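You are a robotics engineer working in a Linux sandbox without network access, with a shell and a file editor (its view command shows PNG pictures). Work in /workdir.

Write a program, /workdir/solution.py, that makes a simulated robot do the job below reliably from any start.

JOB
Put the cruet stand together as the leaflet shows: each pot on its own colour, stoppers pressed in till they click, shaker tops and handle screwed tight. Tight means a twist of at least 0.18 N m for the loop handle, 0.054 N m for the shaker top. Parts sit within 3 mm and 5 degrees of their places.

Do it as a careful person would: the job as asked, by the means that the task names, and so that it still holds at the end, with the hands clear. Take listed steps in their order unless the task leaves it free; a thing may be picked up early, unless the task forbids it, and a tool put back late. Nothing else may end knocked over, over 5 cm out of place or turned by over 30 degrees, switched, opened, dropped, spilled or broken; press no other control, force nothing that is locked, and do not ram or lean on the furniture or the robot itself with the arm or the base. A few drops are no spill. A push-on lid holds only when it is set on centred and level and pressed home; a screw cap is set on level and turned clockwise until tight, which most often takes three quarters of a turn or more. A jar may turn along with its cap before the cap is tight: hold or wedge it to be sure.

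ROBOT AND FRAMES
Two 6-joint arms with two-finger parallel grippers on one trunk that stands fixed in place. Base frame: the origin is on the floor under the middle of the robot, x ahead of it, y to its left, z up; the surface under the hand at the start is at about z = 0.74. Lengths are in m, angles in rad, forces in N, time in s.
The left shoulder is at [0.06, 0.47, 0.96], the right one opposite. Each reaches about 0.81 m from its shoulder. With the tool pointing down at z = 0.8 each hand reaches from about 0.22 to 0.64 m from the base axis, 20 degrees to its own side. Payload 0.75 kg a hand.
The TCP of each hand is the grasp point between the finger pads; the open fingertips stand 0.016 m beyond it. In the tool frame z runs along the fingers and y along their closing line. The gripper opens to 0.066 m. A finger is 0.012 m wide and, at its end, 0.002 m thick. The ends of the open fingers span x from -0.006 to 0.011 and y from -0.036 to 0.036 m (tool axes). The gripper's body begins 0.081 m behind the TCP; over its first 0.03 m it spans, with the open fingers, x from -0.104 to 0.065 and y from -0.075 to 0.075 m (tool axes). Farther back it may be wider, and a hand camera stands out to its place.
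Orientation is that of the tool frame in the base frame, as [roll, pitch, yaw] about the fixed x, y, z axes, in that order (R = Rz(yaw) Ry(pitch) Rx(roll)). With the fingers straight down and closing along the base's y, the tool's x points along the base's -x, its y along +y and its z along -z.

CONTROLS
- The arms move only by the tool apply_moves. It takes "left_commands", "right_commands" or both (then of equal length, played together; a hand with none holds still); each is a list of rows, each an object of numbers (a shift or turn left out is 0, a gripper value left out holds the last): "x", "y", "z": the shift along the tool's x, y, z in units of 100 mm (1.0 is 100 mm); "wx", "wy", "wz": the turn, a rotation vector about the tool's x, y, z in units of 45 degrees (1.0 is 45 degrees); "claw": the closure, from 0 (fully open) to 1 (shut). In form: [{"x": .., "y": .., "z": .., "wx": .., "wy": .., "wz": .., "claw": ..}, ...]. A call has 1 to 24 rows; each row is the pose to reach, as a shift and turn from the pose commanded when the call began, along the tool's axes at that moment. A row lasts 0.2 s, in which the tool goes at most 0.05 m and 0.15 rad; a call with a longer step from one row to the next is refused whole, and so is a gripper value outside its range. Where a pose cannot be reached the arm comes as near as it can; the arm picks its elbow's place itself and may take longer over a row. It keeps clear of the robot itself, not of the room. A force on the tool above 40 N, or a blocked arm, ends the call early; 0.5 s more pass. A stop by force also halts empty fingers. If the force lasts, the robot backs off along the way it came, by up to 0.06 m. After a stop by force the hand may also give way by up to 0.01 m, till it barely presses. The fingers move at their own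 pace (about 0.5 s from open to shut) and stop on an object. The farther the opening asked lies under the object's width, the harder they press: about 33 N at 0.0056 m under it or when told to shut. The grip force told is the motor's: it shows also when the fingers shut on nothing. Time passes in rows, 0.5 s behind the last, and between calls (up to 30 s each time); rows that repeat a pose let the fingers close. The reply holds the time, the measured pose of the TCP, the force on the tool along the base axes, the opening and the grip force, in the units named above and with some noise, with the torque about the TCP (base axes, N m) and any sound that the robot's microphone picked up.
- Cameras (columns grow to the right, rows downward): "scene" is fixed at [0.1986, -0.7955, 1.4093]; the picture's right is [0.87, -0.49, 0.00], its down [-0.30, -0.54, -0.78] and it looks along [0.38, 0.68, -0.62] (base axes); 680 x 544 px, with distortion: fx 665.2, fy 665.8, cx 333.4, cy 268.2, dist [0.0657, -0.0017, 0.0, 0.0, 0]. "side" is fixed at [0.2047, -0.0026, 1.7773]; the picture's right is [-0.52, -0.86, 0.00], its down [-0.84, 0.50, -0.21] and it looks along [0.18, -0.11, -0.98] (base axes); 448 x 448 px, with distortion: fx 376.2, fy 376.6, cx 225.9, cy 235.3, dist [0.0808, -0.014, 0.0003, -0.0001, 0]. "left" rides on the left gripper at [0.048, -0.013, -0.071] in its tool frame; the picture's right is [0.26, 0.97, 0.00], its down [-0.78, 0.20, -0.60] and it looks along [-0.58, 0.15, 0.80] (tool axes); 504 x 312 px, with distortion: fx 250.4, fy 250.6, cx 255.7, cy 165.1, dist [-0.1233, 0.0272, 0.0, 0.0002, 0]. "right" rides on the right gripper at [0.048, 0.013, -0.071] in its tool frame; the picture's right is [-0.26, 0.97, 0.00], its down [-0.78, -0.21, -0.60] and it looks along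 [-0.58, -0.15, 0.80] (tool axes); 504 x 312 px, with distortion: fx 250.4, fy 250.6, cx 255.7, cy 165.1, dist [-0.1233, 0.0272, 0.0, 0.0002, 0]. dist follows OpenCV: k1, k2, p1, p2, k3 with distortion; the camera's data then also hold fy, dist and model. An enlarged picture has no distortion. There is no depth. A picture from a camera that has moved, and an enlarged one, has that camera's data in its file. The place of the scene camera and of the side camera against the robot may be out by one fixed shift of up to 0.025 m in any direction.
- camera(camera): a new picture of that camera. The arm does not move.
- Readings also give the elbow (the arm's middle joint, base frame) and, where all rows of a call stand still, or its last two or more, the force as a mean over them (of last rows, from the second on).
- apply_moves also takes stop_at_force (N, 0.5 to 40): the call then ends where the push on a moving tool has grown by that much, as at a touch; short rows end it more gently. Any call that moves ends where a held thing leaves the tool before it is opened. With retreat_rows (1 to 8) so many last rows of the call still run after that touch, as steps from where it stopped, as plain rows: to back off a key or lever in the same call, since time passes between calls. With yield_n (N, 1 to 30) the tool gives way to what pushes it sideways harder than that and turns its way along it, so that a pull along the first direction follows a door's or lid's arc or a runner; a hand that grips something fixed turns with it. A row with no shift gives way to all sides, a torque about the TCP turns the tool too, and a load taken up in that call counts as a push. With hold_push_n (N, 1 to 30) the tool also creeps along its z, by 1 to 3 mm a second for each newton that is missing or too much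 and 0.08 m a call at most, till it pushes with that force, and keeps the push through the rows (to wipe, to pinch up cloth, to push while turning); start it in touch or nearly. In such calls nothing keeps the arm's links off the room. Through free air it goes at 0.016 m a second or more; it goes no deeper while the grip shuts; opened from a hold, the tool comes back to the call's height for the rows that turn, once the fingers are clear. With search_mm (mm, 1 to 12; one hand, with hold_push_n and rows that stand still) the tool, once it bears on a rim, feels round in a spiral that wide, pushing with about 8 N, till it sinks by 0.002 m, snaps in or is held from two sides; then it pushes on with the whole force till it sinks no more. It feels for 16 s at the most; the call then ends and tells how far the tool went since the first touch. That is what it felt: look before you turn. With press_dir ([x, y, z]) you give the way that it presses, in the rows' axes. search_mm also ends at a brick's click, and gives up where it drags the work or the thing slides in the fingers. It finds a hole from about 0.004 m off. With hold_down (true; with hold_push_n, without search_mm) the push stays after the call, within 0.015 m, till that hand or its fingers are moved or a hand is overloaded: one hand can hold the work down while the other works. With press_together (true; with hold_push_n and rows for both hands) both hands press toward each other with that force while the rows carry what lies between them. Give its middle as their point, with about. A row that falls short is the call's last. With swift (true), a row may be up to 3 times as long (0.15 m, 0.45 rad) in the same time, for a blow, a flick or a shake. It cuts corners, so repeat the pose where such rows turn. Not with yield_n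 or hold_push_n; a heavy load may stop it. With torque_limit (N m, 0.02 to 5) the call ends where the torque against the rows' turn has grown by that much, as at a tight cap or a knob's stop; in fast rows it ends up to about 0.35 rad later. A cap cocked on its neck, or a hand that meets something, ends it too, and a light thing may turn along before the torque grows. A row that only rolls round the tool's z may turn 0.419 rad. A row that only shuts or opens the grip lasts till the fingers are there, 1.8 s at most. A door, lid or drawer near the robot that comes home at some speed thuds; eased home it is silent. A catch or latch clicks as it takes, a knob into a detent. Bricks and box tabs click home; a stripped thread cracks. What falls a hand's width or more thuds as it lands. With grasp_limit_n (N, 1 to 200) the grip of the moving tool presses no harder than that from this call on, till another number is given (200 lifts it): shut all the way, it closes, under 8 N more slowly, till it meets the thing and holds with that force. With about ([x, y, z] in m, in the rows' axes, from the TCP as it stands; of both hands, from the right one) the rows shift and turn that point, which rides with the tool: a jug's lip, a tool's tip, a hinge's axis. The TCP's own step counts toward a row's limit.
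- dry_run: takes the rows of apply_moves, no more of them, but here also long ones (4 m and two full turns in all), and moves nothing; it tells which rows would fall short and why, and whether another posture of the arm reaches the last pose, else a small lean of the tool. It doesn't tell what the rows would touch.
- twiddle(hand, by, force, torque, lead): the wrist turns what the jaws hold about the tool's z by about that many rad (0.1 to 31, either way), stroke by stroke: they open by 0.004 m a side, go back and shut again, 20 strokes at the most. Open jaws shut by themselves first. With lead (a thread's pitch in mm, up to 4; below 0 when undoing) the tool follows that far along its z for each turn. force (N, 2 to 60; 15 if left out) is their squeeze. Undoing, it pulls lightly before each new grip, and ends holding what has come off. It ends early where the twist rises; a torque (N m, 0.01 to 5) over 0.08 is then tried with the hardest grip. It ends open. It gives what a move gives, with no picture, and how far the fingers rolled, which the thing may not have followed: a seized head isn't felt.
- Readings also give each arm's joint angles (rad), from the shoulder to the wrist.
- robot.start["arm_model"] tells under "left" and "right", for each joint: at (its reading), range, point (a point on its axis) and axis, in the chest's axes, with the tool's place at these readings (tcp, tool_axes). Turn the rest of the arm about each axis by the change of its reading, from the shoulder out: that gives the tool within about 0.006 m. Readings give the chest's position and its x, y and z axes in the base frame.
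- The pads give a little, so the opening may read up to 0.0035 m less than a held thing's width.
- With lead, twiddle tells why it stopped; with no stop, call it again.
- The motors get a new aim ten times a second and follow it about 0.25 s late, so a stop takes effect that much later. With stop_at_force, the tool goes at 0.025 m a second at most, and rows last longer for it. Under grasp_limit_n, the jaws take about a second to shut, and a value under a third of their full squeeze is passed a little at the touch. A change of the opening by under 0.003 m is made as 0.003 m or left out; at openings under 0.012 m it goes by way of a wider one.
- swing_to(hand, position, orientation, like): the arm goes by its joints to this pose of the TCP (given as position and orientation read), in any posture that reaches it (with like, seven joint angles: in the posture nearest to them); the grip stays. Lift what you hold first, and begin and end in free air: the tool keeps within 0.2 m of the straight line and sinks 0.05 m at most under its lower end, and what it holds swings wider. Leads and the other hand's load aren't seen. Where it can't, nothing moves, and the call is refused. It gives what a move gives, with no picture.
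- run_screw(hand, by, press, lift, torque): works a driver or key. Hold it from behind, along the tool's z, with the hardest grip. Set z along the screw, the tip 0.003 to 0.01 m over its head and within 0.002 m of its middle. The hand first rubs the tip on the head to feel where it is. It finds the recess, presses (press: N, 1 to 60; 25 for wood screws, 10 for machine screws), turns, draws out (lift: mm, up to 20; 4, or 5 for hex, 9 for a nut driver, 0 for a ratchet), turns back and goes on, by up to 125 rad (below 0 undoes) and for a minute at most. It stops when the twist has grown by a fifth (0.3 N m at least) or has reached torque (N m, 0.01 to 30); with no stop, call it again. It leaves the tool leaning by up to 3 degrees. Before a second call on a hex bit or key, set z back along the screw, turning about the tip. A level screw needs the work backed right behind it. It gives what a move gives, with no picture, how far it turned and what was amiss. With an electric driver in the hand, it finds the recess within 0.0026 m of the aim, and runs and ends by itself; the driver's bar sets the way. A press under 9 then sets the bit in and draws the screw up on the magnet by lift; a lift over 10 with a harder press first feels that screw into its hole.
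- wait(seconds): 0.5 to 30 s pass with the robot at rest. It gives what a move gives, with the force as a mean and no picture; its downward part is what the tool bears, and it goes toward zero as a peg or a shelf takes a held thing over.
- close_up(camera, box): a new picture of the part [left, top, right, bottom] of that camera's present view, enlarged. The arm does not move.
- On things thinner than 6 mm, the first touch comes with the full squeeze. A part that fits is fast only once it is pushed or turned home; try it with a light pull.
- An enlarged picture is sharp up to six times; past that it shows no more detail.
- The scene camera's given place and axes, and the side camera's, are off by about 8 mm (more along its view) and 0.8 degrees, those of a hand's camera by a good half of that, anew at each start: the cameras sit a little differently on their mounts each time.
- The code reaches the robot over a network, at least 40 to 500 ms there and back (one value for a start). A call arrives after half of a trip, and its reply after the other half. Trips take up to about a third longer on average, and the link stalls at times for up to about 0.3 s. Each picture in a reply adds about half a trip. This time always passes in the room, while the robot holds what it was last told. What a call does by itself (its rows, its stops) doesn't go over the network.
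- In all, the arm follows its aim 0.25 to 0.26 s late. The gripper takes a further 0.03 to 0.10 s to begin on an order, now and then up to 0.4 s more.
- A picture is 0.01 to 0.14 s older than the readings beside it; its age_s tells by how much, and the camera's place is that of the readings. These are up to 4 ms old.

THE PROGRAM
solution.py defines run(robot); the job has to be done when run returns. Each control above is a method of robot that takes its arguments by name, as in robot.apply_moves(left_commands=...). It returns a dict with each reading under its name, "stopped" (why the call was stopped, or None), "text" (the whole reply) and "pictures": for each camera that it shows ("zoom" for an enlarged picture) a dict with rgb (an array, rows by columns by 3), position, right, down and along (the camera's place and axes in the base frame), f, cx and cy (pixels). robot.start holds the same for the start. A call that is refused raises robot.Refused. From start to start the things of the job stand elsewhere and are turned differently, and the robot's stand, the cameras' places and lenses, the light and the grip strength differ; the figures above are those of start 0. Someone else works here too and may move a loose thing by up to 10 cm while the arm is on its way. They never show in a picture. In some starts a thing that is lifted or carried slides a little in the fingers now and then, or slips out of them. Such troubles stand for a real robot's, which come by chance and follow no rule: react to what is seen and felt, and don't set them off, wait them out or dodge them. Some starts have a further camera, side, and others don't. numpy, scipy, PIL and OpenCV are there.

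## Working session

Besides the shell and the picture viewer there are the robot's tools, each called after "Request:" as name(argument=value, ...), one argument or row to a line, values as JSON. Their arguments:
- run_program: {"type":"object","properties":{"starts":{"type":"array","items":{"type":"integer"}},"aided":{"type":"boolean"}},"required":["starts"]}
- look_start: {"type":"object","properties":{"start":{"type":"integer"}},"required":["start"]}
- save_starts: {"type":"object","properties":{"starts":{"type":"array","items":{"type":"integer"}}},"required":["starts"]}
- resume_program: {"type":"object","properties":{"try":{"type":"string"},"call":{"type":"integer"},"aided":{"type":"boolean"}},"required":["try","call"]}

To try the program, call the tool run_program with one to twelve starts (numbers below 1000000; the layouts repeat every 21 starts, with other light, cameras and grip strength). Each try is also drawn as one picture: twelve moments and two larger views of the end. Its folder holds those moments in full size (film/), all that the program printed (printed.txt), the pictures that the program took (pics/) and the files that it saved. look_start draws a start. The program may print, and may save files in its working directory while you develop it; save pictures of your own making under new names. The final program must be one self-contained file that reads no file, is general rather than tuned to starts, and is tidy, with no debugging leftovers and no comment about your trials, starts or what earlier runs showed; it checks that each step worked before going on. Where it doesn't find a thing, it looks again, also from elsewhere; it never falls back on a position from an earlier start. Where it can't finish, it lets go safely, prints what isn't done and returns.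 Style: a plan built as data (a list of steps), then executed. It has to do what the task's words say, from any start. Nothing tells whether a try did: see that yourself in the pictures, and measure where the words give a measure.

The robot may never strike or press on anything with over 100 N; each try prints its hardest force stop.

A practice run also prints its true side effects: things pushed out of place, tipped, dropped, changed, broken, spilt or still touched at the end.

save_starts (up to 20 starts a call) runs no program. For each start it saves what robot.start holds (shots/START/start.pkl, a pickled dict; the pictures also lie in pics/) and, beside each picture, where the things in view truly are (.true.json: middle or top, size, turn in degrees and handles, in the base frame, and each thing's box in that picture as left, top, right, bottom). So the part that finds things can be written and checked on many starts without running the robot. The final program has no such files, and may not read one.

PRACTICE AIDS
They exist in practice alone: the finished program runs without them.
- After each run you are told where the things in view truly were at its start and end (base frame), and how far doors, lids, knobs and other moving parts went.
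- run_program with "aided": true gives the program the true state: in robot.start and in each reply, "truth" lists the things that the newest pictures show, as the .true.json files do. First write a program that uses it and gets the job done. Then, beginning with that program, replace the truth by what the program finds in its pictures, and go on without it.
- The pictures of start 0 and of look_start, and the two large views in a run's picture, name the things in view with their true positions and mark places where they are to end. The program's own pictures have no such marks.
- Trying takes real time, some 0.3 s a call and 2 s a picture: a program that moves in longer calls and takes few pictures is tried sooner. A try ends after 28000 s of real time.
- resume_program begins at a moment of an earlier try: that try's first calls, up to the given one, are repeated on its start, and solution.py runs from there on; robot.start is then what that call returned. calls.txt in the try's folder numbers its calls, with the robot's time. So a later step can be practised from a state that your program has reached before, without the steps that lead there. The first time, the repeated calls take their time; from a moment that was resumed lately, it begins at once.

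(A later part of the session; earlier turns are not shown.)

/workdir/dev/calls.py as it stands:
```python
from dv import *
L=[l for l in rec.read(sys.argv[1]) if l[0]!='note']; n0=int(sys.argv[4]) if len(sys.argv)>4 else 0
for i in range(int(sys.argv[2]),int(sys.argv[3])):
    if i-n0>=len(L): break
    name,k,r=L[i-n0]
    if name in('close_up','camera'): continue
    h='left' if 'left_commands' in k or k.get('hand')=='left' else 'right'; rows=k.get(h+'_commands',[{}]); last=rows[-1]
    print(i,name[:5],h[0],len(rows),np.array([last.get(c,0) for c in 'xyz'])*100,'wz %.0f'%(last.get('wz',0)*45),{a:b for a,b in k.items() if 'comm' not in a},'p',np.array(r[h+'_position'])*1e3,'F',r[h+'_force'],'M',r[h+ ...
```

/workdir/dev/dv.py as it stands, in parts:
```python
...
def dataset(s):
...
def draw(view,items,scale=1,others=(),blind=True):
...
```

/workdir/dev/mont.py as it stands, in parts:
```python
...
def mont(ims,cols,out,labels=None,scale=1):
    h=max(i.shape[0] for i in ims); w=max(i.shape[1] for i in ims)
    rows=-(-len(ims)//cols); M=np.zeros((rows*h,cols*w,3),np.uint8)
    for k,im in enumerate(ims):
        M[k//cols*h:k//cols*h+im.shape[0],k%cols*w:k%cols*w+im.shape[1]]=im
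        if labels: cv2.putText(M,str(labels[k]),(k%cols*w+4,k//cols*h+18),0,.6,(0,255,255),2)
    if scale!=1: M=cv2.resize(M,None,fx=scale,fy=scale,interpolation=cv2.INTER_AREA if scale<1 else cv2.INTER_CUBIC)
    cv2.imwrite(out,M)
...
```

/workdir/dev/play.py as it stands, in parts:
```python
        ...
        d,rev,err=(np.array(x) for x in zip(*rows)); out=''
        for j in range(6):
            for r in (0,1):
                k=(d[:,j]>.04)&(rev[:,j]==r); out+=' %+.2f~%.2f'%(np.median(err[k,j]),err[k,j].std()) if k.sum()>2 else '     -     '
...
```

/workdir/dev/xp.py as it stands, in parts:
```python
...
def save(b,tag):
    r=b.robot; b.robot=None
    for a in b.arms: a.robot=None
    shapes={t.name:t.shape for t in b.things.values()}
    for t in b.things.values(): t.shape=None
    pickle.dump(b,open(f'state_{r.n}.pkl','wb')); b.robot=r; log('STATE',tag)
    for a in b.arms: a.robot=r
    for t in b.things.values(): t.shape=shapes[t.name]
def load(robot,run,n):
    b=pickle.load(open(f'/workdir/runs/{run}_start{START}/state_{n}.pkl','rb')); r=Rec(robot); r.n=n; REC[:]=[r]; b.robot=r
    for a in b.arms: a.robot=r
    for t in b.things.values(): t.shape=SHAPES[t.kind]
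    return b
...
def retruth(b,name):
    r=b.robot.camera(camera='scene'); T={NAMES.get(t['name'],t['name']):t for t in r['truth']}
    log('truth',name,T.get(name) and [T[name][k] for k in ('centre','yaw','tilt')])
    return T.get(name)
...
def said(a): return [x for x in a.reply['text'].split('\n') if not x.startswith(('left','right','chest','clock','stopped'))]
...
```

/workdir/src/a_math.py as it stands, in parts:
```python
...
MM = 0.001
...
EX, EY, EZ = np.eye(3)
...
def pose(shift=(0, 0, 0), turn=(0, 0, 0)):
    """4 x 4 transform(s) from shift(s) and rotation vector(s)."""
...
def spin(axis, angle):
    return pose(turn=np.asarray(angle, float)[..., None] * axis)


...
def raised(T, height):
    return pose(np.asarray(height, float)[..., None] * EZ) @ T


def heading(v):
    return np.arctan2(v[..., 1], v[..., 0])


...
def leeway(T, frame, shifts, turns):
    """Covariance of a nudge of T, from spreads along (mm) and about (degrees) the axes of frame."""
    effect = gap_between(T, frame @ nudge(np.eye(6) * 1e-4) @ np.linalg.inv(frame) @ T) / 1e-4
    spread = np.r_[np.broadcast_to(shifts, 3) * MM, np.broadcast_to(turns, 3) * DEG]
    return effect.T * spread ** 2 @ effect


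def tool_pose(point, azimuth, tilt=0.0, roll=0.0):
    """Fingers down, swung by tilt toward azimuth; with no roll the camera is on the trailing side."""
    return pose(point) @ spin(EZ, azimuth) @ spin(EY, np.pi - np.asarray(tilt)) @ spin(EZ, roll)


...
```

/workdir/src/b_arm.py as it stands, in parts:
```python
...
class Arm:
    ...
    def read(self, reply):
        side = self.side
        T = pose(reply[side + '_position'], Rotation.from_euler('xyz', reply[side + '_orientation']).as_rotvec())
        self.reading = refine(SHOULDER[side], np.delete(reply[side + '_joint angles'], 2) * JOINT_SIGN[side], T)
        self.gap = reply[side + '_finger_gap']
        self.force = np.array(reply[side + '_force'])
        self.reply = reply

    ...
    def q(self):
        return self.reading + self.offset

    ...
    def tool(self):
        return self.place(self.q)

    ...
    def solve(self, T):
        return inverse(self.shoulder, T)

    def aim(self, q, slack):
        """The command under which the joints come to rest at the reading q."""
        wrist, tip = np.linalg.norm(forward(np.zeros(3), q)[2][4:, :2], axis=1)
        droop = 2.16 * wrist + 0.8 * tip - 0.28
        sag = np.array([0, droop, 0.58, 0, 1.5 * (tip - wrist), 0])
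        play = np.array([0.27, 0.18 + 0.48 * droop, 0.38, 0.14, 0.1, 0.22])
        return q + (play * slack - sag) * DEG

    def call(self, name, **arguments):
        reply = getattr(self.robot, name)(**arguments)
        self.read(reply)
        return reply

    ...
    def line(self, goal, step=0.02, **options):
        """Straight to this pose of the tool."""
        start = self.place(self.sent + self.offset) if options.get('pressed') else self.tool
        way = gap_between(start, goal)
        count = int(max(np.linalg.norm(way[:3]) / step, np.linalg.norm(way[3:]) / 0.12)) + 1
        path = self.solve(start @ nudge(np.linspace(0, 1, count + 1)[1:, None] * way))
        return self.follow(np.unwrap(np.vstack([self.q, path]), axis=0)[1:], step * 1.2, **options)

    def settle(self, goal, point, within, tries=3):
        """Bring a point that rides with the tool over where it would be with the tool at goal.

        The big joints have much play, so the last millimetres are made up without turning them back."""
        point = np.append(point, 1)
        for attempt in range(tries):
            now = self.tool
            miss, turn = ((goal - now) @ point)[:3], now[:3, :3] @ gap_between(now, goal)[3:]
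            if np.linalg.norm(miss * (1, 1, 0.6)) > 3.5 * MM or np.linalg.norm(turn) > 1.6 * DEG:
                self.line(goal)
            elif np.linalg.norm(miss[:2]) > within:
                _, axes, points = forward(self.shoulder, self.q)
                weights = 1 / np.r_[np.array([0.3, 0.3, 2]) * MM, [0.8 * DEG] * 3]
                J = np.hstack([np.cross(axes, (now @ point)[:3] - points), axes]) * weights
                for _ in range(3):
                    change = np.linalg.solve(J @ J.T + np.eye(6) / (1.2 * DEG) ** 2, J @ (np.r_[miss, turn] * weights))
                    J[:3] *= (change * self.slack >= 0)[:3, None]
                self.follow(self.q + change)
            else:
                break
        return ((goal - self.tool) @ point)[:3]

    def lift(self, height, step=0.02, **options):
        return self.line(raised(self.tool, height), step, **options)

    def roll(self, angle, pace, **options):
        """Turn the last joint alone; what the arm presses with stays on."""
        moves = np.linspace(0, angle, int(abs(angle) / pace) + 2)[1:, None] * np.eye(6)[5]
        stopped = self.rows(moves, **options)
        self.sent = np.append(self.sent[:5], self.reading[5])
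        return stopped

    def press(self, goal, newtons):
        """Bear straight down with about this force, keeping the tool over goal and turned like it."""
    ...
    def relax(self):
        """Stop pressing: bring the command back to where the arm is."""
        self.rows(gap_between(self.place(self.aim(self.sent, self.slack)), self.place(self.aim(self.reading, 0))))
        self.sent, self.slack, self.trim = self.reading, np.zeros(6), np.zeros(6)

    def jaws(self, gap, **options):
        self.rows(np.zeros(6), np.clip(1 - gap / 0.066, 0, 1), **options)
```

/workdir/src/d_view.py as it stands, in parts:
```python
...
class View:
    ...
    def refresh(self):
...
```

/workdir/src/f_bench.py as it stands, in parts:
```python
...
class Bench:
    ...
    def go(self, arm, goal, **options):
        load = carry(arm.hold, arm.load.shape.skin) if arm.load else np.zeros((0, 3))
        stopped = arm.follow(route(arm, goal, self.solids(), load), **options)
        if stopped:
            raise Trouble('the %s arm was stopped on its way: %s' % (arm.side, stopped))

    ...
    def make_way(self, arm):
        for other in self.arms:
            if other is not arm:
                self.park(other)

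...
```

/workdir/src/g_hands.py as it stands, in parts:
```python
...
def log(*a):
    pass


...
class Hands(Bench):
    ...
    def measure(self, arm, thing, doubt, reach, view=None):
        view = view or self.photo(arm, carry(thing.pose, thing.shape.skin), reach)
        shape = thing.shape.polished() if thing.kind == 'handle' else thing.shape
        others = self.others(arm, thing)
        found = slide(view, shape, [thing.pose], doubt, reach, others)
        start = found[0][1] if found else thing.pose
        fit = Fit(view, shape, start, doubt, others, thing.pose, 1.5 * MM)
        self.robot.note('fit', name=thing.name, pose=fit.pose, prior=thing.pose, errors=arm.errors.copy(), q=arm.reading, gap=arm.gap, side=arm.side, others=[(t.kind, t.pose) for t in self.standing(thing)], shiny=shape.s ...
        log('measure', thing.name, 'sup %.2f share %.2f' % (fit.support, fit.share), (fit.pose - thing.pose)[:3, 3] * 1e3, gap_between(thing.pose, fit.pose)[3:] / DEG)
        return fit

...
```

View /workdir/tmp/m.png

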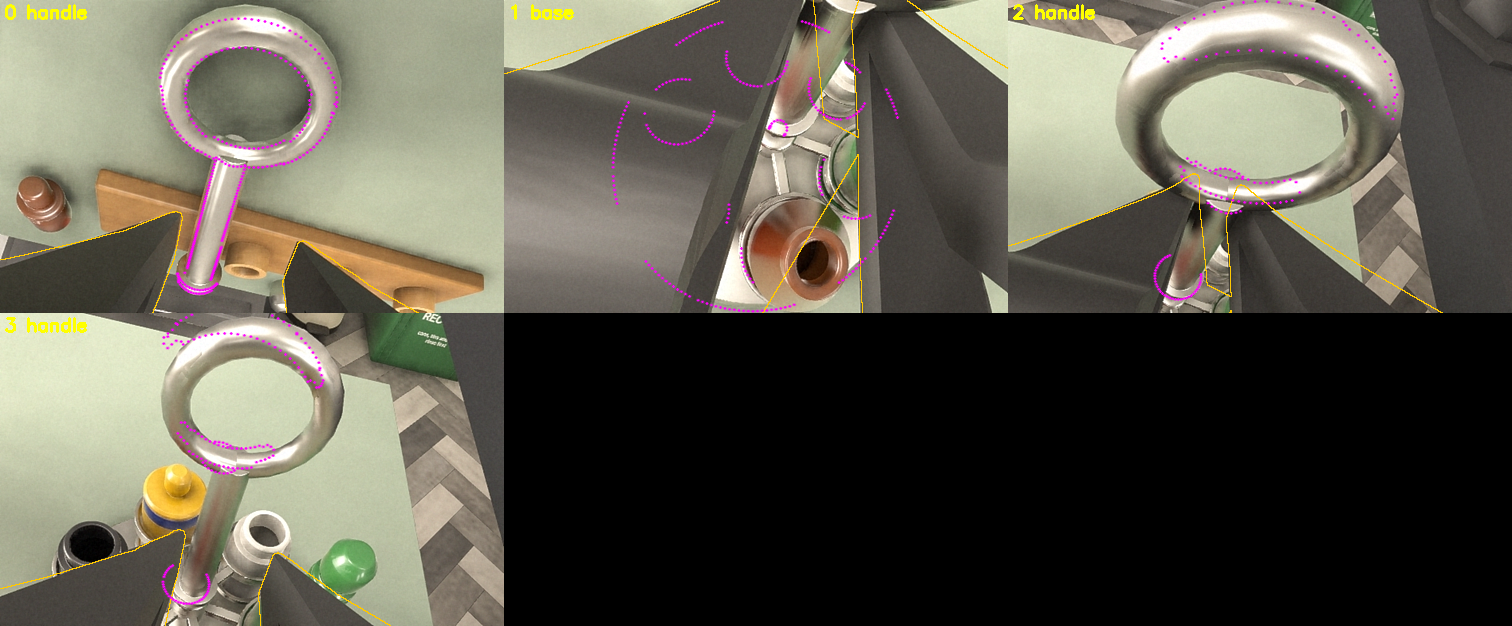

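```bash
cd /workdir && sed -i "s/shape = thing.shape.polished() if thing.kind == 'handle' else thing.shape/shape = thing.shape.polished() if thing.kind == 'handle' and lean(thing.pose) > 1 else thing.shape/" src/g_hands.py && cat > solution.py <<'E'
import sys; sys.path[:0]=['/workdir/src','/workdir/dev']
from xp import *
def run(robot):
    b=load(robot,'020',458); r=b.robot; T=b.things; h=T['handle']
    h.pose=pose((.4305,-.0855,.808),(0,0,heading(h.pose[:3,0]))); arm=b.arms[1]
    tools=h.pose@tool_pose(.126*EZ,np.array([0,np.pi])); q=arm.solve(tools); log(q/DEG); goal=tools[q[:,5].argmin()]
    b.make_way(arm); arm.jaws(.066); b.go(arm,arm.solve(raised(goal,.05)))
    fit=b.measure(arm,h,leeway(h.pose,h.pose,(.7,.7,2),(1.5,1.5,8)),4*MM); h.pose=fit.pose
    tools=h.pose@tool_pose(.126*EZ,np.array([0,np.pi])); q=arm.solve(tools); goal=tools[q[:,5].argmin()]; goal=tool_pose(goal[:3,3],heading(-goal[:3,0]))
    arm.line(raised(goal,.02)); arm.settle(raised(goal,.02),(0,0,.01),1.5*MM); arm.line(goal,step=.008); log(arm.settle(goal,(0,0,.01),.7*MM)*1e3); q6=arm.q[5]
    M=lambda:arm.reply[arm.side+'_torque'][2]
    for j in range(4): st=arm.roll(.3,.1,torque_limit=.1); log('free',M(),st)
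    arm.call('wait',seconds=1); log('wait',M(),arm.reply['text'][-300:])
    arm.roll(q6-arm.q[5],.4); limit=.2
    for k in range(5):
        arm.jaws(0); g=arm.tool; arm.press(g,4)
        log('stroke',k,'gap %.1f'%(arm.gap*1e3),(arm.tool-goal)[:3,3]*1e3,arm.force,M())
        for j in range(4):
            q0=arm.reading[5]; st=arm.roll(np.pi/4,.1,torque_limit=limit); log('   %.1f'%((arm.reading[5]-q0)/DEG),(arm.tool-goal)[:3,3]*1e3,arm.force,M(),'gap %.1f'%(arm.gap*1e3),st,said(arm))
            if st: break
        if st:
            retruth(b,'handle'); retruth(b,'base'); save(b,'tight')
            for j in range(14):
                q0=arm.reading[5]; arm.roll(3*DEG,.05); log('   + %.1f'%((arm.reading[5]-q0)/DEG),M(),'gap %.1f'%(arm.gap*1e3),said(arm))
            retruth(b,'handle'); retruth(b,'base'); break
        arm.relax(); arm.jaws(.066); arm.roll(-np.pi,.4); retruth(b,'handle')
        arm.line(raised(goal,-k*MM)@spin(EZ,arm.q[5]-q6)); arm.settle(raised(goal,-k*MM)@spin(EZ,arm.q[5]-q6),(0,0,.01),.7*MM)
    arm.relax(); arm.jaws(.066); arm.lift(.05)
E
```

```text
(no output)
```

Request:
resume_program(
  try="020_start60",
  call=458,
  aided=true,
)

```text
start 60: the program ran to its end; ended at 666 s after 40 calls; force stops 0; side effects: none; picture: runs/021_start60/film.png
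truly, at the start (base frame, m): cruet base middle [0.464, -0.059, 0.777], turned -2.0 degrees; spacer collar middle [0.59, -0.106, 0.755], turned -57.0 degrees; ring gallery middle [0.569, 0.214, 0.75], turned -98.0 degrees; oil cruet middle [0.588, 0.087, 0.794], turned 111.0 degrees; vinegar cruet middle [0.573, -0.216, 0.794], turned 132.0 degrees; sauce cruet middle [0.49, -0.231, 0.794], turned 163.0 degrees; salt shaker middle [0.518, -0.299, 0.77], turned -93.0 degrees; mustard crock middle [0.303, -0.128, 0.766], turned -50.0 degrees; mustard liner middle [0.643, -0.202, 0.765], turned -30.0 degrees; mustard lid middle [0.409, -0.251, 0.753], turned 88.0 degrees; pepper shaker middle [0.285, -0.208, 0.77], turned 53.0 degrees; loop handle middle [0.395, 0.238, 0.753], turned 95.0 degrees; oil stopper middle [0.404, 0.115, 0.75], turned -166.0 degrees; vinegar stopper middle [0.335, 0.312, 0.75], turned 97.0 degrees; sauce stopper middle [0.264, 0.265, 0.75], turned -18.0 degrees; shaker top middle [0.271, 0.154, 0.75], turned 167.0 degrees
truly, at the end (base frame, m): cruet base middle [0.431, -0.086, 0.777], turned 15.0 degrees; spacer collar middle [0.43, -0.086, 0.767], turned -82.0 degrees; ring gallery middle [0.43, -0.085, 0.792], turned 15.0 degrees; oil cruet middle [0.377, -0.072, 0.806], turned 135.0 degrees; vinegar cruet middle [0.417, -0.032, 0.806], turned 164.0 degrees; sauce cruet middle [0.47, -0.047, 0.806], turned 124.0 degrees; salt shaker middle [0.391, -0.125, 0.782], turned 4.0 degrees; mustard crock middle [0.445, -0.14, 0.778], turned -66.0 degrees; mustard liner middle [0.445, -0.139, 0.787], turned 75.0 degrees; mustard lid middle [0.445, -0.139, 0.819], turned 105.0 degrees; pepper shaker middle [0.484, -0.101, 0.782], turned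 65.0 degrees; loop handle middle [0.43, -0.086, 0.879], turned 0.0 degrees; oil stopper middle [0.377, -0.072, 0.867], turned 69.0 degrees; vinegar stopper middle [0.335, 0.312, 0.75], turned 97.0 degrees; sauce stopper middle [0.264, 0.265, 0.75], turned -18.0 degrees; shaker top middle [0.271, 0.154, 0.75], turned 167.0 degrees
```

```bash
cd /workdir && cut -c1-330 runs/021_start60/log.txt
```

```text
[458 0] [[ 46.17  38.86  55.37  -0.    85.78 142.31]
 [ 46.17  38.86  55.37   0.    85.78 -37.69]]
[463 630] measure handle sup 0.42 share 1.00 [ 1.9  -1.07  0.28] [ 0.14  0.95 -0.08]
[468 635] [2.03 1.35 4.9 ]
[469 636] free 0.03 None
[470 638] free 0.06 None
[471 639] free 0.05 None
[472 640] free 0.04 None
[473 642] wait 0.05 0.15]
right_torque: [0.04, -0.03, 0.05]
right_finger_gap: 0.0659
right_finger_force: 0.0
right_joint angles: [0.805, 0.675, 0.0, 0.984, -0.003, 1.491, 0.459]
right_elbow: [0.2219, -0.301, 1.1568]
chest position: [0.0001, 0.0002, 0.9602]
chest axes: [[1.0, 0.0, 0.0], [0.0, 1.0, 0.0], [0.0, 0.0, 1.0]]
[476 645] stroke 0 gap 47.7 [-1.06 -1.61 -5.8 ] [-1.  -2.9  5.1] -0.11
[477 648]    43.8 [ -6.4   -0.75 -11.28] [-1.5 -2.3  0.3] -0.07 gap 7.0 stopped in row 8 (right hand): the held thing left the tool; the commanded pose is now the measured one []
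[478 648] truth handle [[0.429, -0.085, 0.879], 38.0, 1]
[479 648] truth base [[0.431, -0.086, 0.777], 15.0, 0]
[479 648] STATE tight
[480 649]    + 2.2 0.05 gap 7.0 []
[481 650]    + 3.3 0.04 gap 7.0 []
[482 652]    + 2.4 0.08 gap 7.0 []
[483 652]    + 3.2 0.05 gap 7.0 []
[484 654]    + 3.1 0.04 gap 7.0 []
[485 654]    + 2.9 0.1 gap 7.0 []
[486 656]    + 3.0 0.08 gap 7.0 []
[487 656]    + 2.9 0.1 gap 7.0 []
[488 658]    + 3.1 0.1 gap 7.0 []
[489 659]    + 2.8 0.1 gap 7.0 []
[490 660]    + 3.3 0.06 gap 7.0 []
[491 661]    + 2.6 0.13 gap 7.0 []
[492 662]    + 3.4 0.1 gap 7.0 []
[493 663]    + 2.7 0.09 gap 7.0 []
[494 663] truth handle [[0.43, -0.086, 0.879], 0.0, 0]
[495 663] truth base [[0.431, -0.086, 0.777], 15.0, 0]
```

```bash
cd /workdir && ls runs/021_start60/film; OMP_NUM_THREADS=1 python3 dev/calls.py 021_start60 463 478 458 | cut -c1-220; OMP_NUM_THREADS=1 python3 dev/fits.py 021_start60 0:8
```

```text
00_562s.png
01_592s.png
02_592s.png
03_619s.png
04_648s.png
05_648s.png
06_648s.png
07_648s.png
08_663s.png
09_663s.png
10_663s.png
11_666s.png
464 apply r 2 [10.8  -7.26 17.09] wz 1 {} p [431.8 -87.6 957.7] F [6.2, 5.8, 1.3] M [-0.05, 0.0, -0.04] g 65.9  []
465 apply r 3 [-2.57  5.44 36.41] wz -1 {} p [431.2 -88.1 937. ] F [1.5, 0.0, 1.3] M [-0.03, 0.04, -0.03] g 65.9  []
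466 apply r 1 [-0.17 -0.47  0.75] wz -0 {} p [431.1 -88.  935.9] F [0.6, 0.8, 1.2] M [-0.06, 0.05, -0.06] g 65.9  []
467 apply r 1 [-0.71  0.18 -0.  ] wz -0 {} p [432.  -87.9 934. ] F [1.8, 2.1, 1.2] M [-0.05, 0.08, -0.05] g 65.9  []
468 apply r 1 [-0.71  2.24 -0.01] wz -0 {} p [429.1 -88.5 931.3] F [-2.2, -3.2, -0.5] M [-0.06, -0.04, -0.04] g 65.9  []
469 apply r 3 [0. 0. 0.] wz 17 {'torque_limit': 0.1} p [429.5 -88.  931.2] F [-0.7, -2.5, -0.5] M [-0.06, 0.03, 0.03] g 65.9  []
470 apply r 3 [0. 0. 0.] wz 17 {'torque_limit': 0.1} p [430.  -87.6 930.9] F [0.9, 0.5, 0.5] M [0.01, 0.03, 0.06] g 65.9  []
471 apply r 3 [0. 0. 0.] wz 17 {'torque_limit': 0.1} p [429.3 -88.1 930.9] F [0.4, -0.5, 1.0] M [-0.07, 0.03, 0.05] g 65.9  []
472 apply r 3 [0. 0. 0.] wz 17 {'torque_limit': 0.1} p [429.3 -88.  930.8] F [-0.3, -0.8, 0.2] M [-0.01, 0.0, 0.04] g 65.9  []
473 wait r 1 [0 0 0] wz 0 {'seconds': 1} p [429.2 -87.9 930.8] F [-0.5, -0.9, 0.9] M [0.04, -0.03, 0.05] g 65.9  []
474 apply r 3 [-0. -0. -0.] wz -68 {} p [429.2 -87.6 930.7] F [0.0, 0.3, -0.4] M [0.02, 0.0, -0.04] g 65.9  []
475 apply r 1 [0. 0. 0.] wz 0 {} p [430.  -88.8 930.5] F [-5.1, -5.9, 0.2] M [0.06, -0.33, -0.07] g 47.7  []
476 apply r 2 [2.71 1.88 8.87] wz -1 {} p [429.9 -88.9 930.4] F [-1.0, -2.9, 5.1] M [0.09, -0.26, -0.11] g 47.7  []
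477 apply r 8 [0. 0. 0.] wz 45 {'torque_limit': 0.2} p [424.6 -88.  924.9] F [-1.5, -2.3, 0.3] M [0.08, -0.14, -0.07] g 7.0 stopped in row 8 (right hand): the held thing left the tool; the commanded pose is now the measu
1
```

View /workdir/tmp/m.png

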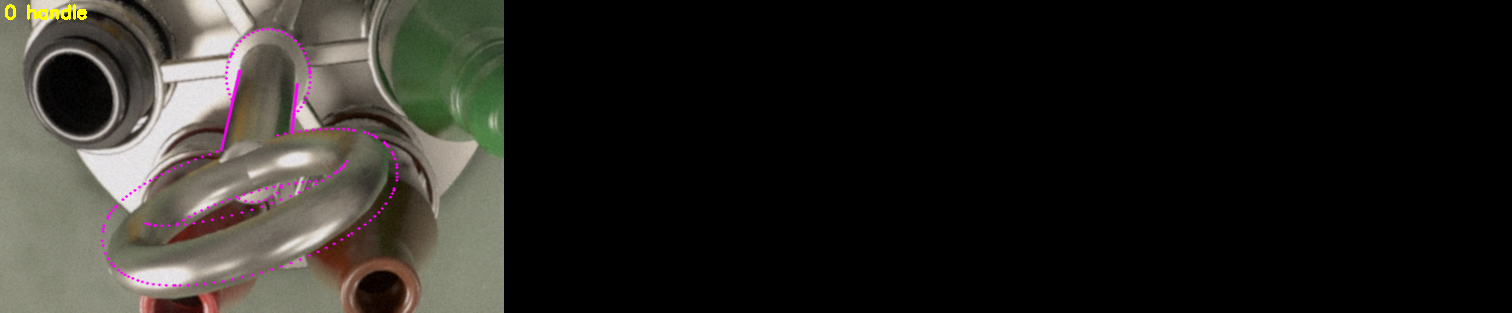

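```bash
cd /workdir
sed -i 's/                self.follow(self.q + change)/                self.follow(self.q + 0.75 * change)/; s/0.38, 0.14, 0.1, 0.22\])/0.38, 0.1, 0.06, 0.22])/' src/b_arm.py
python3 - <<'E'
s=open('solution.py').read()
s=s.replace("tool_pose(.126*EZ,np.array([0,np.pi]))","tool_pose(.145*EZ,np.array([.5,1.5])*np.pi)").replace(".7*MM","1.2*MM")
s=s.replace("for j in range(4): st=arm.roll(.3,.1,torque_limit=.1); log('free',M(),st)","").replace("    arm.call('wait',seconds=1); log('wait',M(),arm.reply['text'][-300:])\n","").replace("arm.roll(q6-arm.q[5],.4); limit","limit")
s=s.replace("raised(goal,.05)","raised(goal,.04)")
open('solution.py','w').write(s)
E
```

```text
(no output)
```

Request:
resume_program(
  try="020_start60",
  call=458,
  aided=true,
)

```text
start 60: the program ran to its end; ended at 727 s after 74 calls; force stops 0; side effects: none; picture: runs/022_start60/film.png
truly, at the start (base frame, m): cruet base middle [0.464, -0.059, 0.777], turned -2.0 degrees; spacer collar middle [0.59, -0.106, 0.755], turned -57.0 degrees; ring gallery middle [0.569, 0.214, 0.75], turned -98.0 degrees; oil cruet middle [0.588, 0.087, 0.794], turned 111.0 degrees; vinegar cruet middle [0.573, -0.216, 0.794], turned 132.0 degrees; sauce cruet middle [0.49, -0.231, 0.794], turned 163.0 degrees; salt shaker middle [0.518, -0.299, 0.77], turned -93.0 degrees; mustard crock middle [0.303, -0.128, 0.766], turned -50.0 degrees; mustard liner middle [0.643, -0.202, 0.765], turned -30.0 degrees; mustard lid middle [0.409, -0.251, 0.753], turned 88.0 degrees; pepper shaker middle [0.285, -0.208, 0.77], turned 53.0 degrees; loop handle middle [0.395, 0.238, 0.753], turned 95.0 degrees; oil stopper middle [0.404, 0.115, 0.75], turned -166.0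 degrees; vinegar stopper middle [0.335, 0.312, 0.75], turned 97.0 degrees; sauce stopper middle [0.264, 0.265, 0.75], turned -18.0 degrees; shaker top middle [0.271, 0.154, 0.75], turned 167.0 degrees
truly, at the end (base frame, m): cruet base middle [0.43, -0.087, 0.777], turned 14.0 degrees; spacer collar middle [0.429, -0.087, 0.767], turned -83.0 degrees; ring gallery middle [0.43, -0.085, 0.792], turned 15.0 degrees; oil cruet middle [0.376, -0.072, 0.806], turned 135.0 degrees; vinegar cruet middle [0.417, -0.033, 0.806], turned 164.0 degrees; sauce cruet middle [0.47, -0.048, 0.806], turned 123.0 degrees; salt shaker middle [0.39, -0.125, 0.782], turned 4.0 degrees; mustard crock middle [0.444, -0.14, 0.778], turned -66.0 degrees; mustard liner middle [0.444, -0.14, 0.787], turned 75.0 degrees; mustard lid middle [0.444, -0.139, 0.819], turned 104.0 degrees; pepper shaker middle [0.484, -0.102, 0.782], turned 65.0 degrees; loop handle middle [0.43, -0.087, 0.875], turned 174.0 degrees; oil stopper middle [0.376, -0.072, 0.867], turned 68.0 degrees; vinegar stopper middle [0.335, 0.312, 0.75], turned 97.0 degrees; sauce stopper middle [0.264, 0.265, 0.75], turned -18.0 degrees; shaker top middle [0.271, 0.154, 0.75], turned 167.0 degrees
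```

```bash
cd /workdir && cut -c1-230 runs/022_start60/log.txt
```

```text
[458 0] [[  46.17   38.63   52.14   -0.     89.23   52.31]
 [  46.17   38.63   52.14    0.     89.23 -127.69]]
[464 632] measure handle sup 0.34 share 1.00 [ 0.02 -0.15  0.75] [ 0.94 -0.25  0.97]
[468 636] [-0.93  0.72 -1.39]
[470 638] stroke 0 gap 7.0 [ 0.53 -2.23  0.62] [ 1.1 -0.1  9. ] 0.06
[471 641]    44.5 [ 1.16 -0.76  0.68] [1.3 1.4 5.3] 0.1 gap 7.0 None []
[472 643]    45.3 [3.01 0.08 0.3 ] [6.4 5.1 7.5] 0.11 gap 7.0 None []
[473 645]    44.8 [ 4.82 -1.13  0.32] [5.8 3.3 6.3] 0.11 gap 7.0 None []
[474 647]    44.9 [ 5.62 -3.03  0.13] [3.5 1.1 6. ] 0.05 gap 7.0 None []
[478 652] truth handle [[0.43, -0.086, 0.878], 175.0, 0]
[484 658] stroke 1 gap 7.0 [ 0.68 -2.16 -0.79] [-4.1 -3.9  7.2] 0.05
[485 660]    44.8 [ 1.31 -0.73 -0.89] [-2.9 -2.9  6. ] 0.09 gap 7.0 None []
[486 662]    45.1 [ 2.9  -0.34 -0.91] [1.9 0.  6. ] 0.09 gap 7.0 None []
[487 664]    44.9 [ 4.34 -1.   -1.28] [ 0.  -1.9  4. ] 0.13 gap 7.0 None []
[488 666]    44.8 [ 5.12 -2.92 -1.3 ] [-0.3 -3.9  4.9] 0.08 gap 7.0 None []
[492 671] truth handle [[0.43, -0.086, 0.877], -5.0, 0]
[497 676] stroke 2 gap 7.0 [-0.43 -2.04 -0.8 ] [ 2.3  0.  10. ] 0.03
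[498 678]    44.5 [ 0.62 -0.11 -1.18] [2.3 1.8 7. ] 0.1 gap 7.0 None []
[499 680]    45.0 [ 2.85  0.44 -1.17] [3.8 4.3 4.1] 0.09 gap 7.0 None []
[500 682]    44.9 [ 5.33 -1.   -1.38] [7.  4.5 5.2] 0.07 gap 7.0 None []
[501 685]    45.3 [ 6.19 -3.45 -1.41] [8.2 5.  9.3] 0.06 gap 7.0 None []
[505 689] truth handle [[0.43, -0.086, 0.877], 174.0, 0]
[509 693] stroke 3 gap 7.0 [-0.26 -2.4  -2.72] [-2.3 -3.8  5.4] 0.01
[510 696]    44.6 [ 0.71 -0.53 -2.98] [ 1.  -0.2  5. ] 0.14 gap 7.0 None []
[511 698]    44.6 [ 2.59 -0.43 -3.1 ] [5.3 3.  3.5] 0.09 gap 7.0 None []
[512 700]    45.2 [ 5.01 -1.33 -3.3 ] [10.2  7.7 10.7] 0.09 gap 7.0 None []
[513 702]    44.9 [ 5.51 -3.52 -3.49] [6.4 1.8 7.4] 0.11 gap 7.0 None []
[517 706] truth handle [[0.43, -0.087, 0.876], -6.0, 0]
[520 710] stroke 4 gap 7.0 [-0.45 -2.48 -3.61] [ 2.8  2.3 10. ] -0.1
[521 712]    44.1 [ 0.41 -0.73 -3.88] [4.5 3.7 6.2] 0.1 gap 7.0 None []
[522 714]    44.9 [ 2.12 -0.32 -3.69] [6.2 4.8 5.2] 0.11 gap 7.0 None []
[523 717]    45.1 [ 4.29 -1.73 -3.6 ] [7.3 3.5 3.2] 0.1 gap 7.0 None []
[524 719]    45.0 [ 5.66 -3.78 -4.46] [10.7  7.2  9.9] 0.05 gap 7.0 None []
[528 723] truth handle [[0.43, -0.087, 0.875], 174.0, 0]
```

```bash
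cd /workdir && python3 - <<'E'
s=open('solution.py').read()
a=s.index("    b.make_way(arm); arm.jaws(.066)"); b=s.index("    M=lambda")
s=s[:a]+"    arm.read(robot.start); arm.slack=np.zeros(6); arm.sent=arm.reading; r.n=527; goal=tool_pose((.4305,-.0865,.949),heading(-arm.tool[:3,0])); q6=arm.q[5]; arm.line(goal); arm.settle(goal,(0,0,.01),1.2*MM)\n"+s[b:]
s=s.replace("for j in range(4):\n            q0=arm.reading[5]; st=arm.roll(np.pi/4,","for j in range(6):\n            q0=arm.reading[5]; st=arm.roll(np.pi/6,").replace("for j in range(14):","for j in range(24):")
open('solution.py','w').write(s)
E
```

```text
(no output)
```

Request:
resume_program(
  try="022_start60",
  call=527,
  aided=true,
)

```text
start 60: the program ran to its end; ended at 812 s after 74 calls; force stops 0; side effects: none; picture: runs/023_start60/film.png
truly, at the start (base frame, m): cruet base middle [0.464, -0.059, 0.777], turned -2.0 degrees; spacer collar middle [0.59, -0.106, 0.755], turned -57.0 degrees; ring gallery middle [0.569, 0.214, 0.75], turned -98.0 degrees; oil cruet middle [0.588, 0.087, 0.794], turned 111.0 degrees; vinegar cruet middle [0.573, -0.216, 0.794], turned 132.0 degrees; sauce cruet middle [0.49, -0.231, 0.794], turned 163.0 degrees; salt shaker middle [0.518, -0.299, 0.77], turned -93.0 degrees; mustard crock middle [0.303, -0.128, 0.766], turned -50.0 degrees; mustard liner middle [0.643, -0.202, 0.765], turned -30.0 degrees; mustard lid middle [0.409, -0.251, 0.753], turned 88.0 degrees; pepper shaker middle [0.285, -0.208, 0.77], turned 53.0 degrees; loop handle middle [0.395, 0.238, 0.753], turned 95.0 degrees; oil stopper middle [0.404, 0.115, 0.75], turned -166.0 degrees; vinegar stopper middle [0.335, 0.312, 0.75], turned 97.0 degrees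; sauce stopper middle [0.264, 0.265, 0.75], turned -18.0 degrees; shaker top middle [0.271, 0.154, 0.75], turned 167.0 degrees
truly, at the end (base frame, m): cruet base middle [0.428, -0.091, 0.777], turned 5.0 degrees; spacer collar middle [0.427, -0.091, 0.767], turned -92.0 degrees; ring gallery middle [0.428, -0.089, 0.792], turned 5.0 degrees; oil cruet middle [0.377, -0.068, 0.806], turned 126.0 degrees; vinegar cruet middle [0.423, -0.035, 0.806], turned 154.0 degrees; sauce cruet middle [0.474, -0.059, 0.806], turned 114.0 degrees; salt shaker middle [0.382, -0.123, 0.782], turned -5.0 degrees; mustard crock middle [0.433, -0.146, 0.778], turned -76.0 degrees; mustard liner middle [0.433, -0.145, 0.787], turned 66.0 degrees; mustard lid middle [0.434, -0.145, 0.819], turned 95.0 degrees; pepper shaker middle [0.479, -0.115, 0.782], turned 55.0 degrees; loop handle middle [0.428, -0.091, 0.874], turned -51.0 degrees; oil stopper middle [0.377, -0.068, 0.867], turned 59.0 degrees; vinegar stopper middle [0.335, 0.312, 0.75], turned 97.0 degrees; sauce stopper middle [0.264, 0.265, 0.75], turned -18.0 degrees; shaker top middle [0.271, 0.154, 0.75], turned 167.0 degrees
```

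```bash
cd /workdir && cut -c1-230 runs/023_start60/log.txt
```

```text
[458 0] [[  46.17   38.63   52.14   -0.     89.23   52.31]
 [  46.17   38.63   52.14    0.     89.23 -127.69]]
[530 726] stroke 0 gap 7.0 [ 0.39 -1.44 -1.07] [-2.4 -3.   7.3] -0.1
[531 728]    29.4 [ 0.29 -1.43 -1.16] [-1.9 -3.7  5.9] 0.11 gap 7.0 None []
[532 730]    29.8 [ 0.3  -1.44 -1.26] [-2.8 -2.6  5.9] 0.07 gap 7.0 None []
[533 732]    29.9 [ 0.4  -1.42 -1.35] [-2.7 -2.8  5.4] 0.11 gap 7.0 None []
[534 733]    30.1 [ 0.4  -1.4  -1.45] [-3.  -2.8  5.5] 0.09 gap 7.0 None []
[535 735]    29.7 [ 0.43 -1.34 -1.45] [ 2.1 -1.1  9.3] 0.09 gap 7.0 None []
[536 737]    30.5 [ 0.36 -1.59 -1.59] [-0.6 -2.5  6.1] 0.08 gap 7.0 None []
[540 741] truth handle [[0.43, -0.087, 0.875], -5.0, 0]
[543 744] stroke 1 gap 7.0 [-0.51 -1.53  0.33] [ 3.9  4.9 11.1] -0.02
[544 746]    29.0 [-0.34 -1.16  0.21] [ 3.   3.5 10. ] 0.09 gap 7.0 None []
[545 748]    29.9 [-0.13 -0.86 -0.08] [3.2 2.8 7.3] 0.08 gap 7.0 None []
[546 750]    30.1 [ 0.44 -0.68 -0.13] [ 5.4  5.9 10.1] 0.05 gap 7.0 None []
[547 752]    29.9 [ 0.57 -0.95 -0.22] [3.6 3.5 8.6] 0.05 gap 7.0 None []
[548 754]    30.0 [ 0.84 -1.39 -0.33] [4.2 2.3 6.1] 0.07 gap 7.0 None []
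[549 755]    30.3 [ 1.24 -1.7  -0.45] [2.1 0.3 8.9] 0.06 gap 7.0 None []
[553 760] truth handle [[0.43, -0.087, 0.874], 175.0, 0]
[556 763] stroke 2 gap 7.0 [-1.45 -1.39 -1.58] [ 0.8 -0.1  9.1] -0.07
[557 765]    29.1 [-1.61 -0.63 -1.76] [0.7 0.  5.3] 0.1 gap 7.0 None []
[558 767]    29.9 [-0.84  0.03 -1.84] [2.9 1.  7.1] 0.12 gap 7.0 None []
[559 768]    30.0 [ 0.33  0.2  -1.84] [5.5 3.9 8.7] 0.06 gap 7.0 None []
[560 770]    30.2 [ 1.06 -0.07 -2.08] [5.2 3.7 7.3] 0.11 gap 7.0 None []
[561 772]    29.8 [ 1.8  -0.93 -2.36] [ 7.   4.6 10.5] 0.05 gap 7.0 None []
[562 774]    30.1 [ 2.04 -1.87 -2.13] [5.  1.6 8.1] 0.14 gap 7.0 None []
[566 778] truth handle [[0.43, -0.087, 0.874], -4.0, 0]
[569 782] stroke 3 gap 7.0 [-0.82 -1.63 -3.16] [ 1.9 -0.3  8.2] -0.03
[570 783]    12.0 [-0.94 -1.37 -3.28] [-2.9 -3.2 -3.5] -0.06 gap 7.0 stopped in row 4 (right hand): the torque grew by the amount asked; the commanded pose is now the measured one []
[571 783] truth handle [[0.43, -0.087, 0.874], -16.0, 0]
[572 783] truth base [[0.43, -0.087, 0.777], 14.0, 0]
[572 783] STATE tight
[573 785]    + 1.6 0.38 gap 7.0 []
[574 786]    + 2.8 0.41 gap 7.4 []
[575 787]    + 2.9 0.5 gap 7.4 []
[576 788]    + 3.1 0.49 gap 7.7 []
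[577 789]    + 2.8 0.58 gap 8.0 []
[578 790]    + 2.8 0.59 gap 8.3 []
[579 791]    + 2.8 0.65 gap 9.0 []
[580 792]    + 3.1 0.63 gap 9.3 []
[581 793]    + 2.9 0.71 gap 9.9 []
[582 794]    + 3.0 0.77 gap 10.6 []
[583 795]    + 3.0 0.76 gap 10.9 []
[584 796]    + 2.7 0.82 gap 11.5 []
[585 797]    + 2.9 0.85 gap 12.2 []
[586 798]    + 3.0 0.89 gap 12.8 []
[587 799]    + 2.8 0.9 gap 13.4 []
[588 800]    + 3.1 0.97 gap 13.8 []
[589 801]    + 2.6 0.97 gap 14.4 []
[590 802]    + 3.0 1.06 gap 15.0 []
[591 803]    + 3.1 1.08 gap 15.7 []
[592 804]    + 3.3 0.95 gap 15.7 []
[593 805]    + 2.4 1.18 gap 16.0 []
[594 806]    + 3.2 1.21 gap 16.3 []
[595 807]    + 2.7 1.2 gap 17.0 []
[596 808]    + 2.9 1.24 gap 17.3 []
[597 808] truth handle [[0.428, -0.09, 0.874], -48.0, 0]
[598 808] truth base [[0.428, -0.09, 0.777], 8.0, 0]
```

```bash
cd /workdir
cat > dev/mv.py <<'E'
from dv import *
import glob
for run in sorted(glob.glob('runs/00[9]*')+glob.glob('runs/01[0-6]*')):
    try: L=rec.read(run[5:])
    except Exception: continue
    last={}; clock=0; n=0; out=[]; touched=0
    for l in L:
        if l[0]=='note': continue
        n+=1; clock=l[2].get('clock',clock)
        if clock>135 and run[5:8]>'011': break
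        for t in l[2].get('truth',[]):
            if t['name']=='shaker top': continue
            c=np.array(t['centre'])
            if t['name'] in last and np.linalg.norm(c-last[t['name']][0])>.01: out.append('%s %.0fmm t=%.0f..%.0f turn %d'%(t['name'],1e3*np.linalg.norm(c-last[t['name']][0]),last[t['name']][1],clock,t['yaw']-last[t['name']][2]))
            last[t['name']]=c,clock,t['yaw']
    print(run[5:],'%.0f'%clock,out)
E
OMP_NUM_THREADS=1 python3 dev/mv.py
```

```text
009_start21 151 []
009_start22 141 []
009_start23 124 []
009_start24 164 []
009_start25 170 []
009_start26 138 []
009_start27 135 []
009_start28 148 []
009_start29 132 []
009_start30 131 []
009_start31 158 []
010_start32 146 []
010_start33 138 []
010_start34 150 []
010_start35 131 []
010_start36 130 []
010_start37 132 []
010_start38 186 []
010_start39 142 []
010_start40 132 []
010_start41 137 []
011_start42 298 ['ring gallery 74mm t=118..122 turn 5']
011_start45 313 ['mustard liner 49mm t=190..191 turn 0', 'mustard liner 26mm t=191..197 turn 2']
011_start54 325 []
012_start60 136 ['cruet base 19mm t=131..132 turn 2']
012_start63 135 []
013_start60 122 []
013_start63 137 []
014_start60 136 []
014_start63 136 []
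015_start63 415 []
016_start60 136 ['cruet base 43mm t=128..130 turn 17']
016_start63 140 []
016_start81 140 ['cruet base 42mm t=127..128 turn -1']
016_start84 135 []
```

```bash
cd /workdir && cat runs/010_start32/solution.py; cat dev/cal3.py dev/cal2.py | cut -c1-260; python3 -c "
import pickle
for f in 'ab':
    C=pickle.load(open('tmp/C_%s.pkl'%f,'rb')); k=list(C)[0]; print(list(C),type(C[k]),[getattr(x,'shape',type(x)) for x in C[k]])"
```

```text
import sys; sys.path[:0]=['/workdir/src','/workdir/dev']
from b_arm import *; from rec import Rec
np.set_printoptions(precision=2,suppress=True,linewidth=200)
def margin(q): return np.minimum(np.minimum(q-JOINT_LOW,JOINT_HIGH-q).min(-1),np.minimum(q[...,2]-.55,q[...,4]-.3))
def run(robot):
    r=Rec(robot); A={h:Arm(r,h,np.zeros(6)) for h in ('left','right')}
    base=np.array([t for t in robot.start['truth'] if t['name']=='cruet base'][0]['centre'])-[0,0,.02]
    def at(h,d,az,z,tilt,roll):
        m=1 if h=='right' else -1; az=m*az*DEG
        return inverse(h,tool_pose([.06+d*np.cos(az),-m*.47+d*np.sin(az),z],az,tilt*DEG,m*roll*DEG))
    for h in A:
        A[h].line(raised(A[h].tool,max(0,1.02-A[h].tool[2,3])),.04); A[h].follow(at(h,.25,-15,1.08,0,0))
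    r.note('scene')
    for x in (0,340):
        for y in (0,272): r.close_up(camera='scene',box=[x,y,x+340,y+272])
    if 'side' in robot.start['pictures']: r.close_up(camera='side',box=[60,20,400,360])
    for h,a in A.items():
        m=1 if h=='right' else -1
        for v in ((.25,15,1.08,0,0),(.45,60,1.05,0,55),(.58,52,1.0,30,140),(.60,15,1.0,30,140),(.42,35,1.02,30,140)):
            q=at(h,*v); a.follow(q,rest=1); r.note('survey',side=h,q=a.reading,gap=a.gap,v=v); r.camera(camera=h)
            if margin(q)<0: print(h,v,q)
            for x in (0,252):
                for y in (0,156): r.close_up(camera=h,box=[x,y,x+252,y+156])
        rng=np.random.default_rng(0); n=4000; az0=heading(base-SHOULDER[h])
        T=tool_pose(np.zeros((n,3)),az0+rng.uniform(-1.2,1.2,n),rng.uniform(0,.9,n),rng.uniform(-3,3,n))
        eye=np.array([.048,m*.013,-.071]); sight=unit([-.38,-m*.097,.955]); d=rng.uniform(.26,.36,n)
        T[:,:3,3]=base-np.einsum('nij,nj->ni',T[:,:3,:3],eye+sight*d[:,None]); Q=inverse(h,T)
        ok=(margin(Q)>0)&(T[:,2,3]>.9)&(T[:,0,3]<base[0]-.03)&(np.abs(Q[:,3])<1.4); Q=Q[ok]; d=d[ok]
        pick=[int(Q[:,5].argmax())]
        while len(pick)<6: pick.append(int(np.linalg.norm((Q[:,None]-Q[pick])*[3,1,1,1.5,1.5,1],axis=2).min(1).argmax()))
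        print(h,ok.sum())
        for i in sorted(pick,key=lambda i:-m*Q[i,5]):
            up=lambda q:q-[0,.25,0,0,0,0]
            a.follow([up(a.q),up(Q[i]),Q[i]],rest=1); r.note('cal',side=h,q=a.reading,gap=a.gap); r.camera(camera=h)
            w=250*.135/d[i]; r.close_up(camera=h,box=[256-w*1.3,max(0,100-w*.85),256+w*1.3,100+w*.85])
        a.follow([up(a.q),at(h,.25,-15,1.08,0,0)])
from cal2 import *
out={}
for s in map(int,sys.argv[2:]):
    rig,D,things,fits,truth=full(s); free=np.array([a.errors.copy() for a in rig.arms])
    for n,(sh,sp,T) in things.items(): sp.prior=T; sp.spread[:2]=.0003
    old=Rig.SPREAD.copy(); Rig.SPREAD=old*np.r_[[2]*9,[1.5]*6]
    rig.solve(6); Rig.SPREAD=old
    out[s]=(free,np.array([a.errors.copy() for a in rig.arms]),np.sqrt(np.diag(rig.doubt)).reshape(2,-1),rig.sights,{id(sp):(n,T) for n,(sh,sp,T) in things.items()})
    out[s]=out[s][:3]+([(out[s][4][id(x[0])],)+x[1:] for x in rig.sights],)
    print(s,np.percentile(rig.misfit,[50,80]),flush=True)
pickle.dump(out,open(f'/workdir/tmp/cal3_{sys.argv[1]}.pkl','wb'))
from cal1 import *
def full(s,parts=True):
    rig,D,truth,spot,T0,fits=calibrate(s)
    things={'base':(SHAPES['base'],spot,T0)}
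    for i,t in enumerate(truth):
        k=kind(t['name'])
        if t['tilt']==0 and k!='base' and parts: T=tpose(t); things[t['name']+str(i)]=(SHAPES[k],Spot(T,UP if k!='gallery' else np.r_[UP[:5],.1]),T)
    views=[v[1] for v in D['cal']]+[u for v in D['survey'] for u in v[1:]]
    for it in range(2):
        rig.sights=[]; fits=[]; shift=(spot.pose-T0)[:3,3] if it==0 else 0*EZ
        for v in views:
            v.refresh()
            for n,(sh,sp,_) in things.items():
                T=pose(shift*(n!='base'))@sp.pose; m=carry(T,sh.middle[None])
                if not v.clear(v.project(m),15)[0]: continue
                oth=[(a,b.pose) for k,(a,b,_) in things.items() if k!=n]; spread=np.array([.004,.004,.002,.008,.008,.01])
                T=slide(v,sh,[T],spread*[1,1,.1,.01,.01,.01],.008 if it==0 else .003,oth)
                if not T: continue
                f=Fit(v,sh,T[0][1],spread,oth,reach=2*MM)
                if f.share>.6 and f.support>.4: rig.add(sp,f); fits.append((n,f,oth))
        rig.solve(3)
    return rig,D,things,fits,truth
if __name__=='__main__':
  for s in map(int,sys.argv[1:]):
    t0=time.time(); rig,D,things,fits,truth=full(s)
    E=np.array([(sp.pose-T)[:2,3]*1000 for n,(sh,sp,T) in things.items() if any(n==k for k,_,_ in fits)])
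    print(s,'base',E[0],'mean',E.mean(0),'sd',E.std(0),'n',len(fits),'misfit',np.percentile(rig.misfit,[50,80,95]),'off',*[(a.errors[6:12]*1000).round(1) for a in rig.arms],round(time.time()-t0,1))
[21, 22, 23, 24, 25, 26, 27, 28, 29, 30, 31] <class 'tuple'> [<class 'dict'>, <class 'dict'>]
[32, 33, 34, 35, 36, 37, 38, 39, 40, 41] <class 'tuple'> [<class 'dict'>, <class 'dict'>]
```

```bash
cd /workdir && python3 -c "
import pickle
C=pickle.load(open('tmp/C_a.pkl','rb')); a,b=C[21]; print({k:type(v) for k,v in a.items()}); print(list(b.items())[:2])"; cat > dev/sv.py <<'E'
from dv import *
import pickle
CAL={}
for f in 'ab': CAL.update(pickle.load(open(f'/workdir/tmp/C_{f}.pkl','rb')))
def survey(s,calibrated=True):
    rig,D,truth=dataset(s)
    if calibrated:
        for a in rig.arms: a.errors=CAL[s][0][a.side]
    for vs in D['survey']+D['cal']:
        for v in vs: v.refresh()
    return rig,D,truth
if __name__=='__main__':
    rig,D,truth=survey(int(sys.argv[1]))
    mont([draw(vs[0],[]) for vs in D['survey']],4,'tmp/m.png',scale=.75)
E
OMP_NUM_THREADS=1 python3 dev/sv.py 32
```

```text
{'left': <class 'numpy.ndarray'>, 'right': <class 'numpy.ndarray'>}
[('base', array([[-0.99972073,  0.02360897, -0.00103928,  0.63130575],
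       [-0.02361035, -0.99972035,  0.0013345 , -0.09127812],
       [-0.00100748,  0.00135866,  0.99999857,  0.7398463 ],
       [ 0.        ,  0.        ,  0.        ,  1.        ]])), ('spacer collar1', array([[ 9.99390822e-01, -3.48995616e-02,  7.35697443e-05,
         3.55498397e-01],
       [ 3.48995641e-02,  9.99390824e-01, -3.30904823e-05,
        -3.62802181e-01],
       [-7.23700841e-05,  3.56378763e-05,  9.99999997e-01,
         7.39831881e-01],
       [ 0.00000000e+00,  0.00000000e+00,  0.00000000e+00,
         1.00000000e+00]]))]
```

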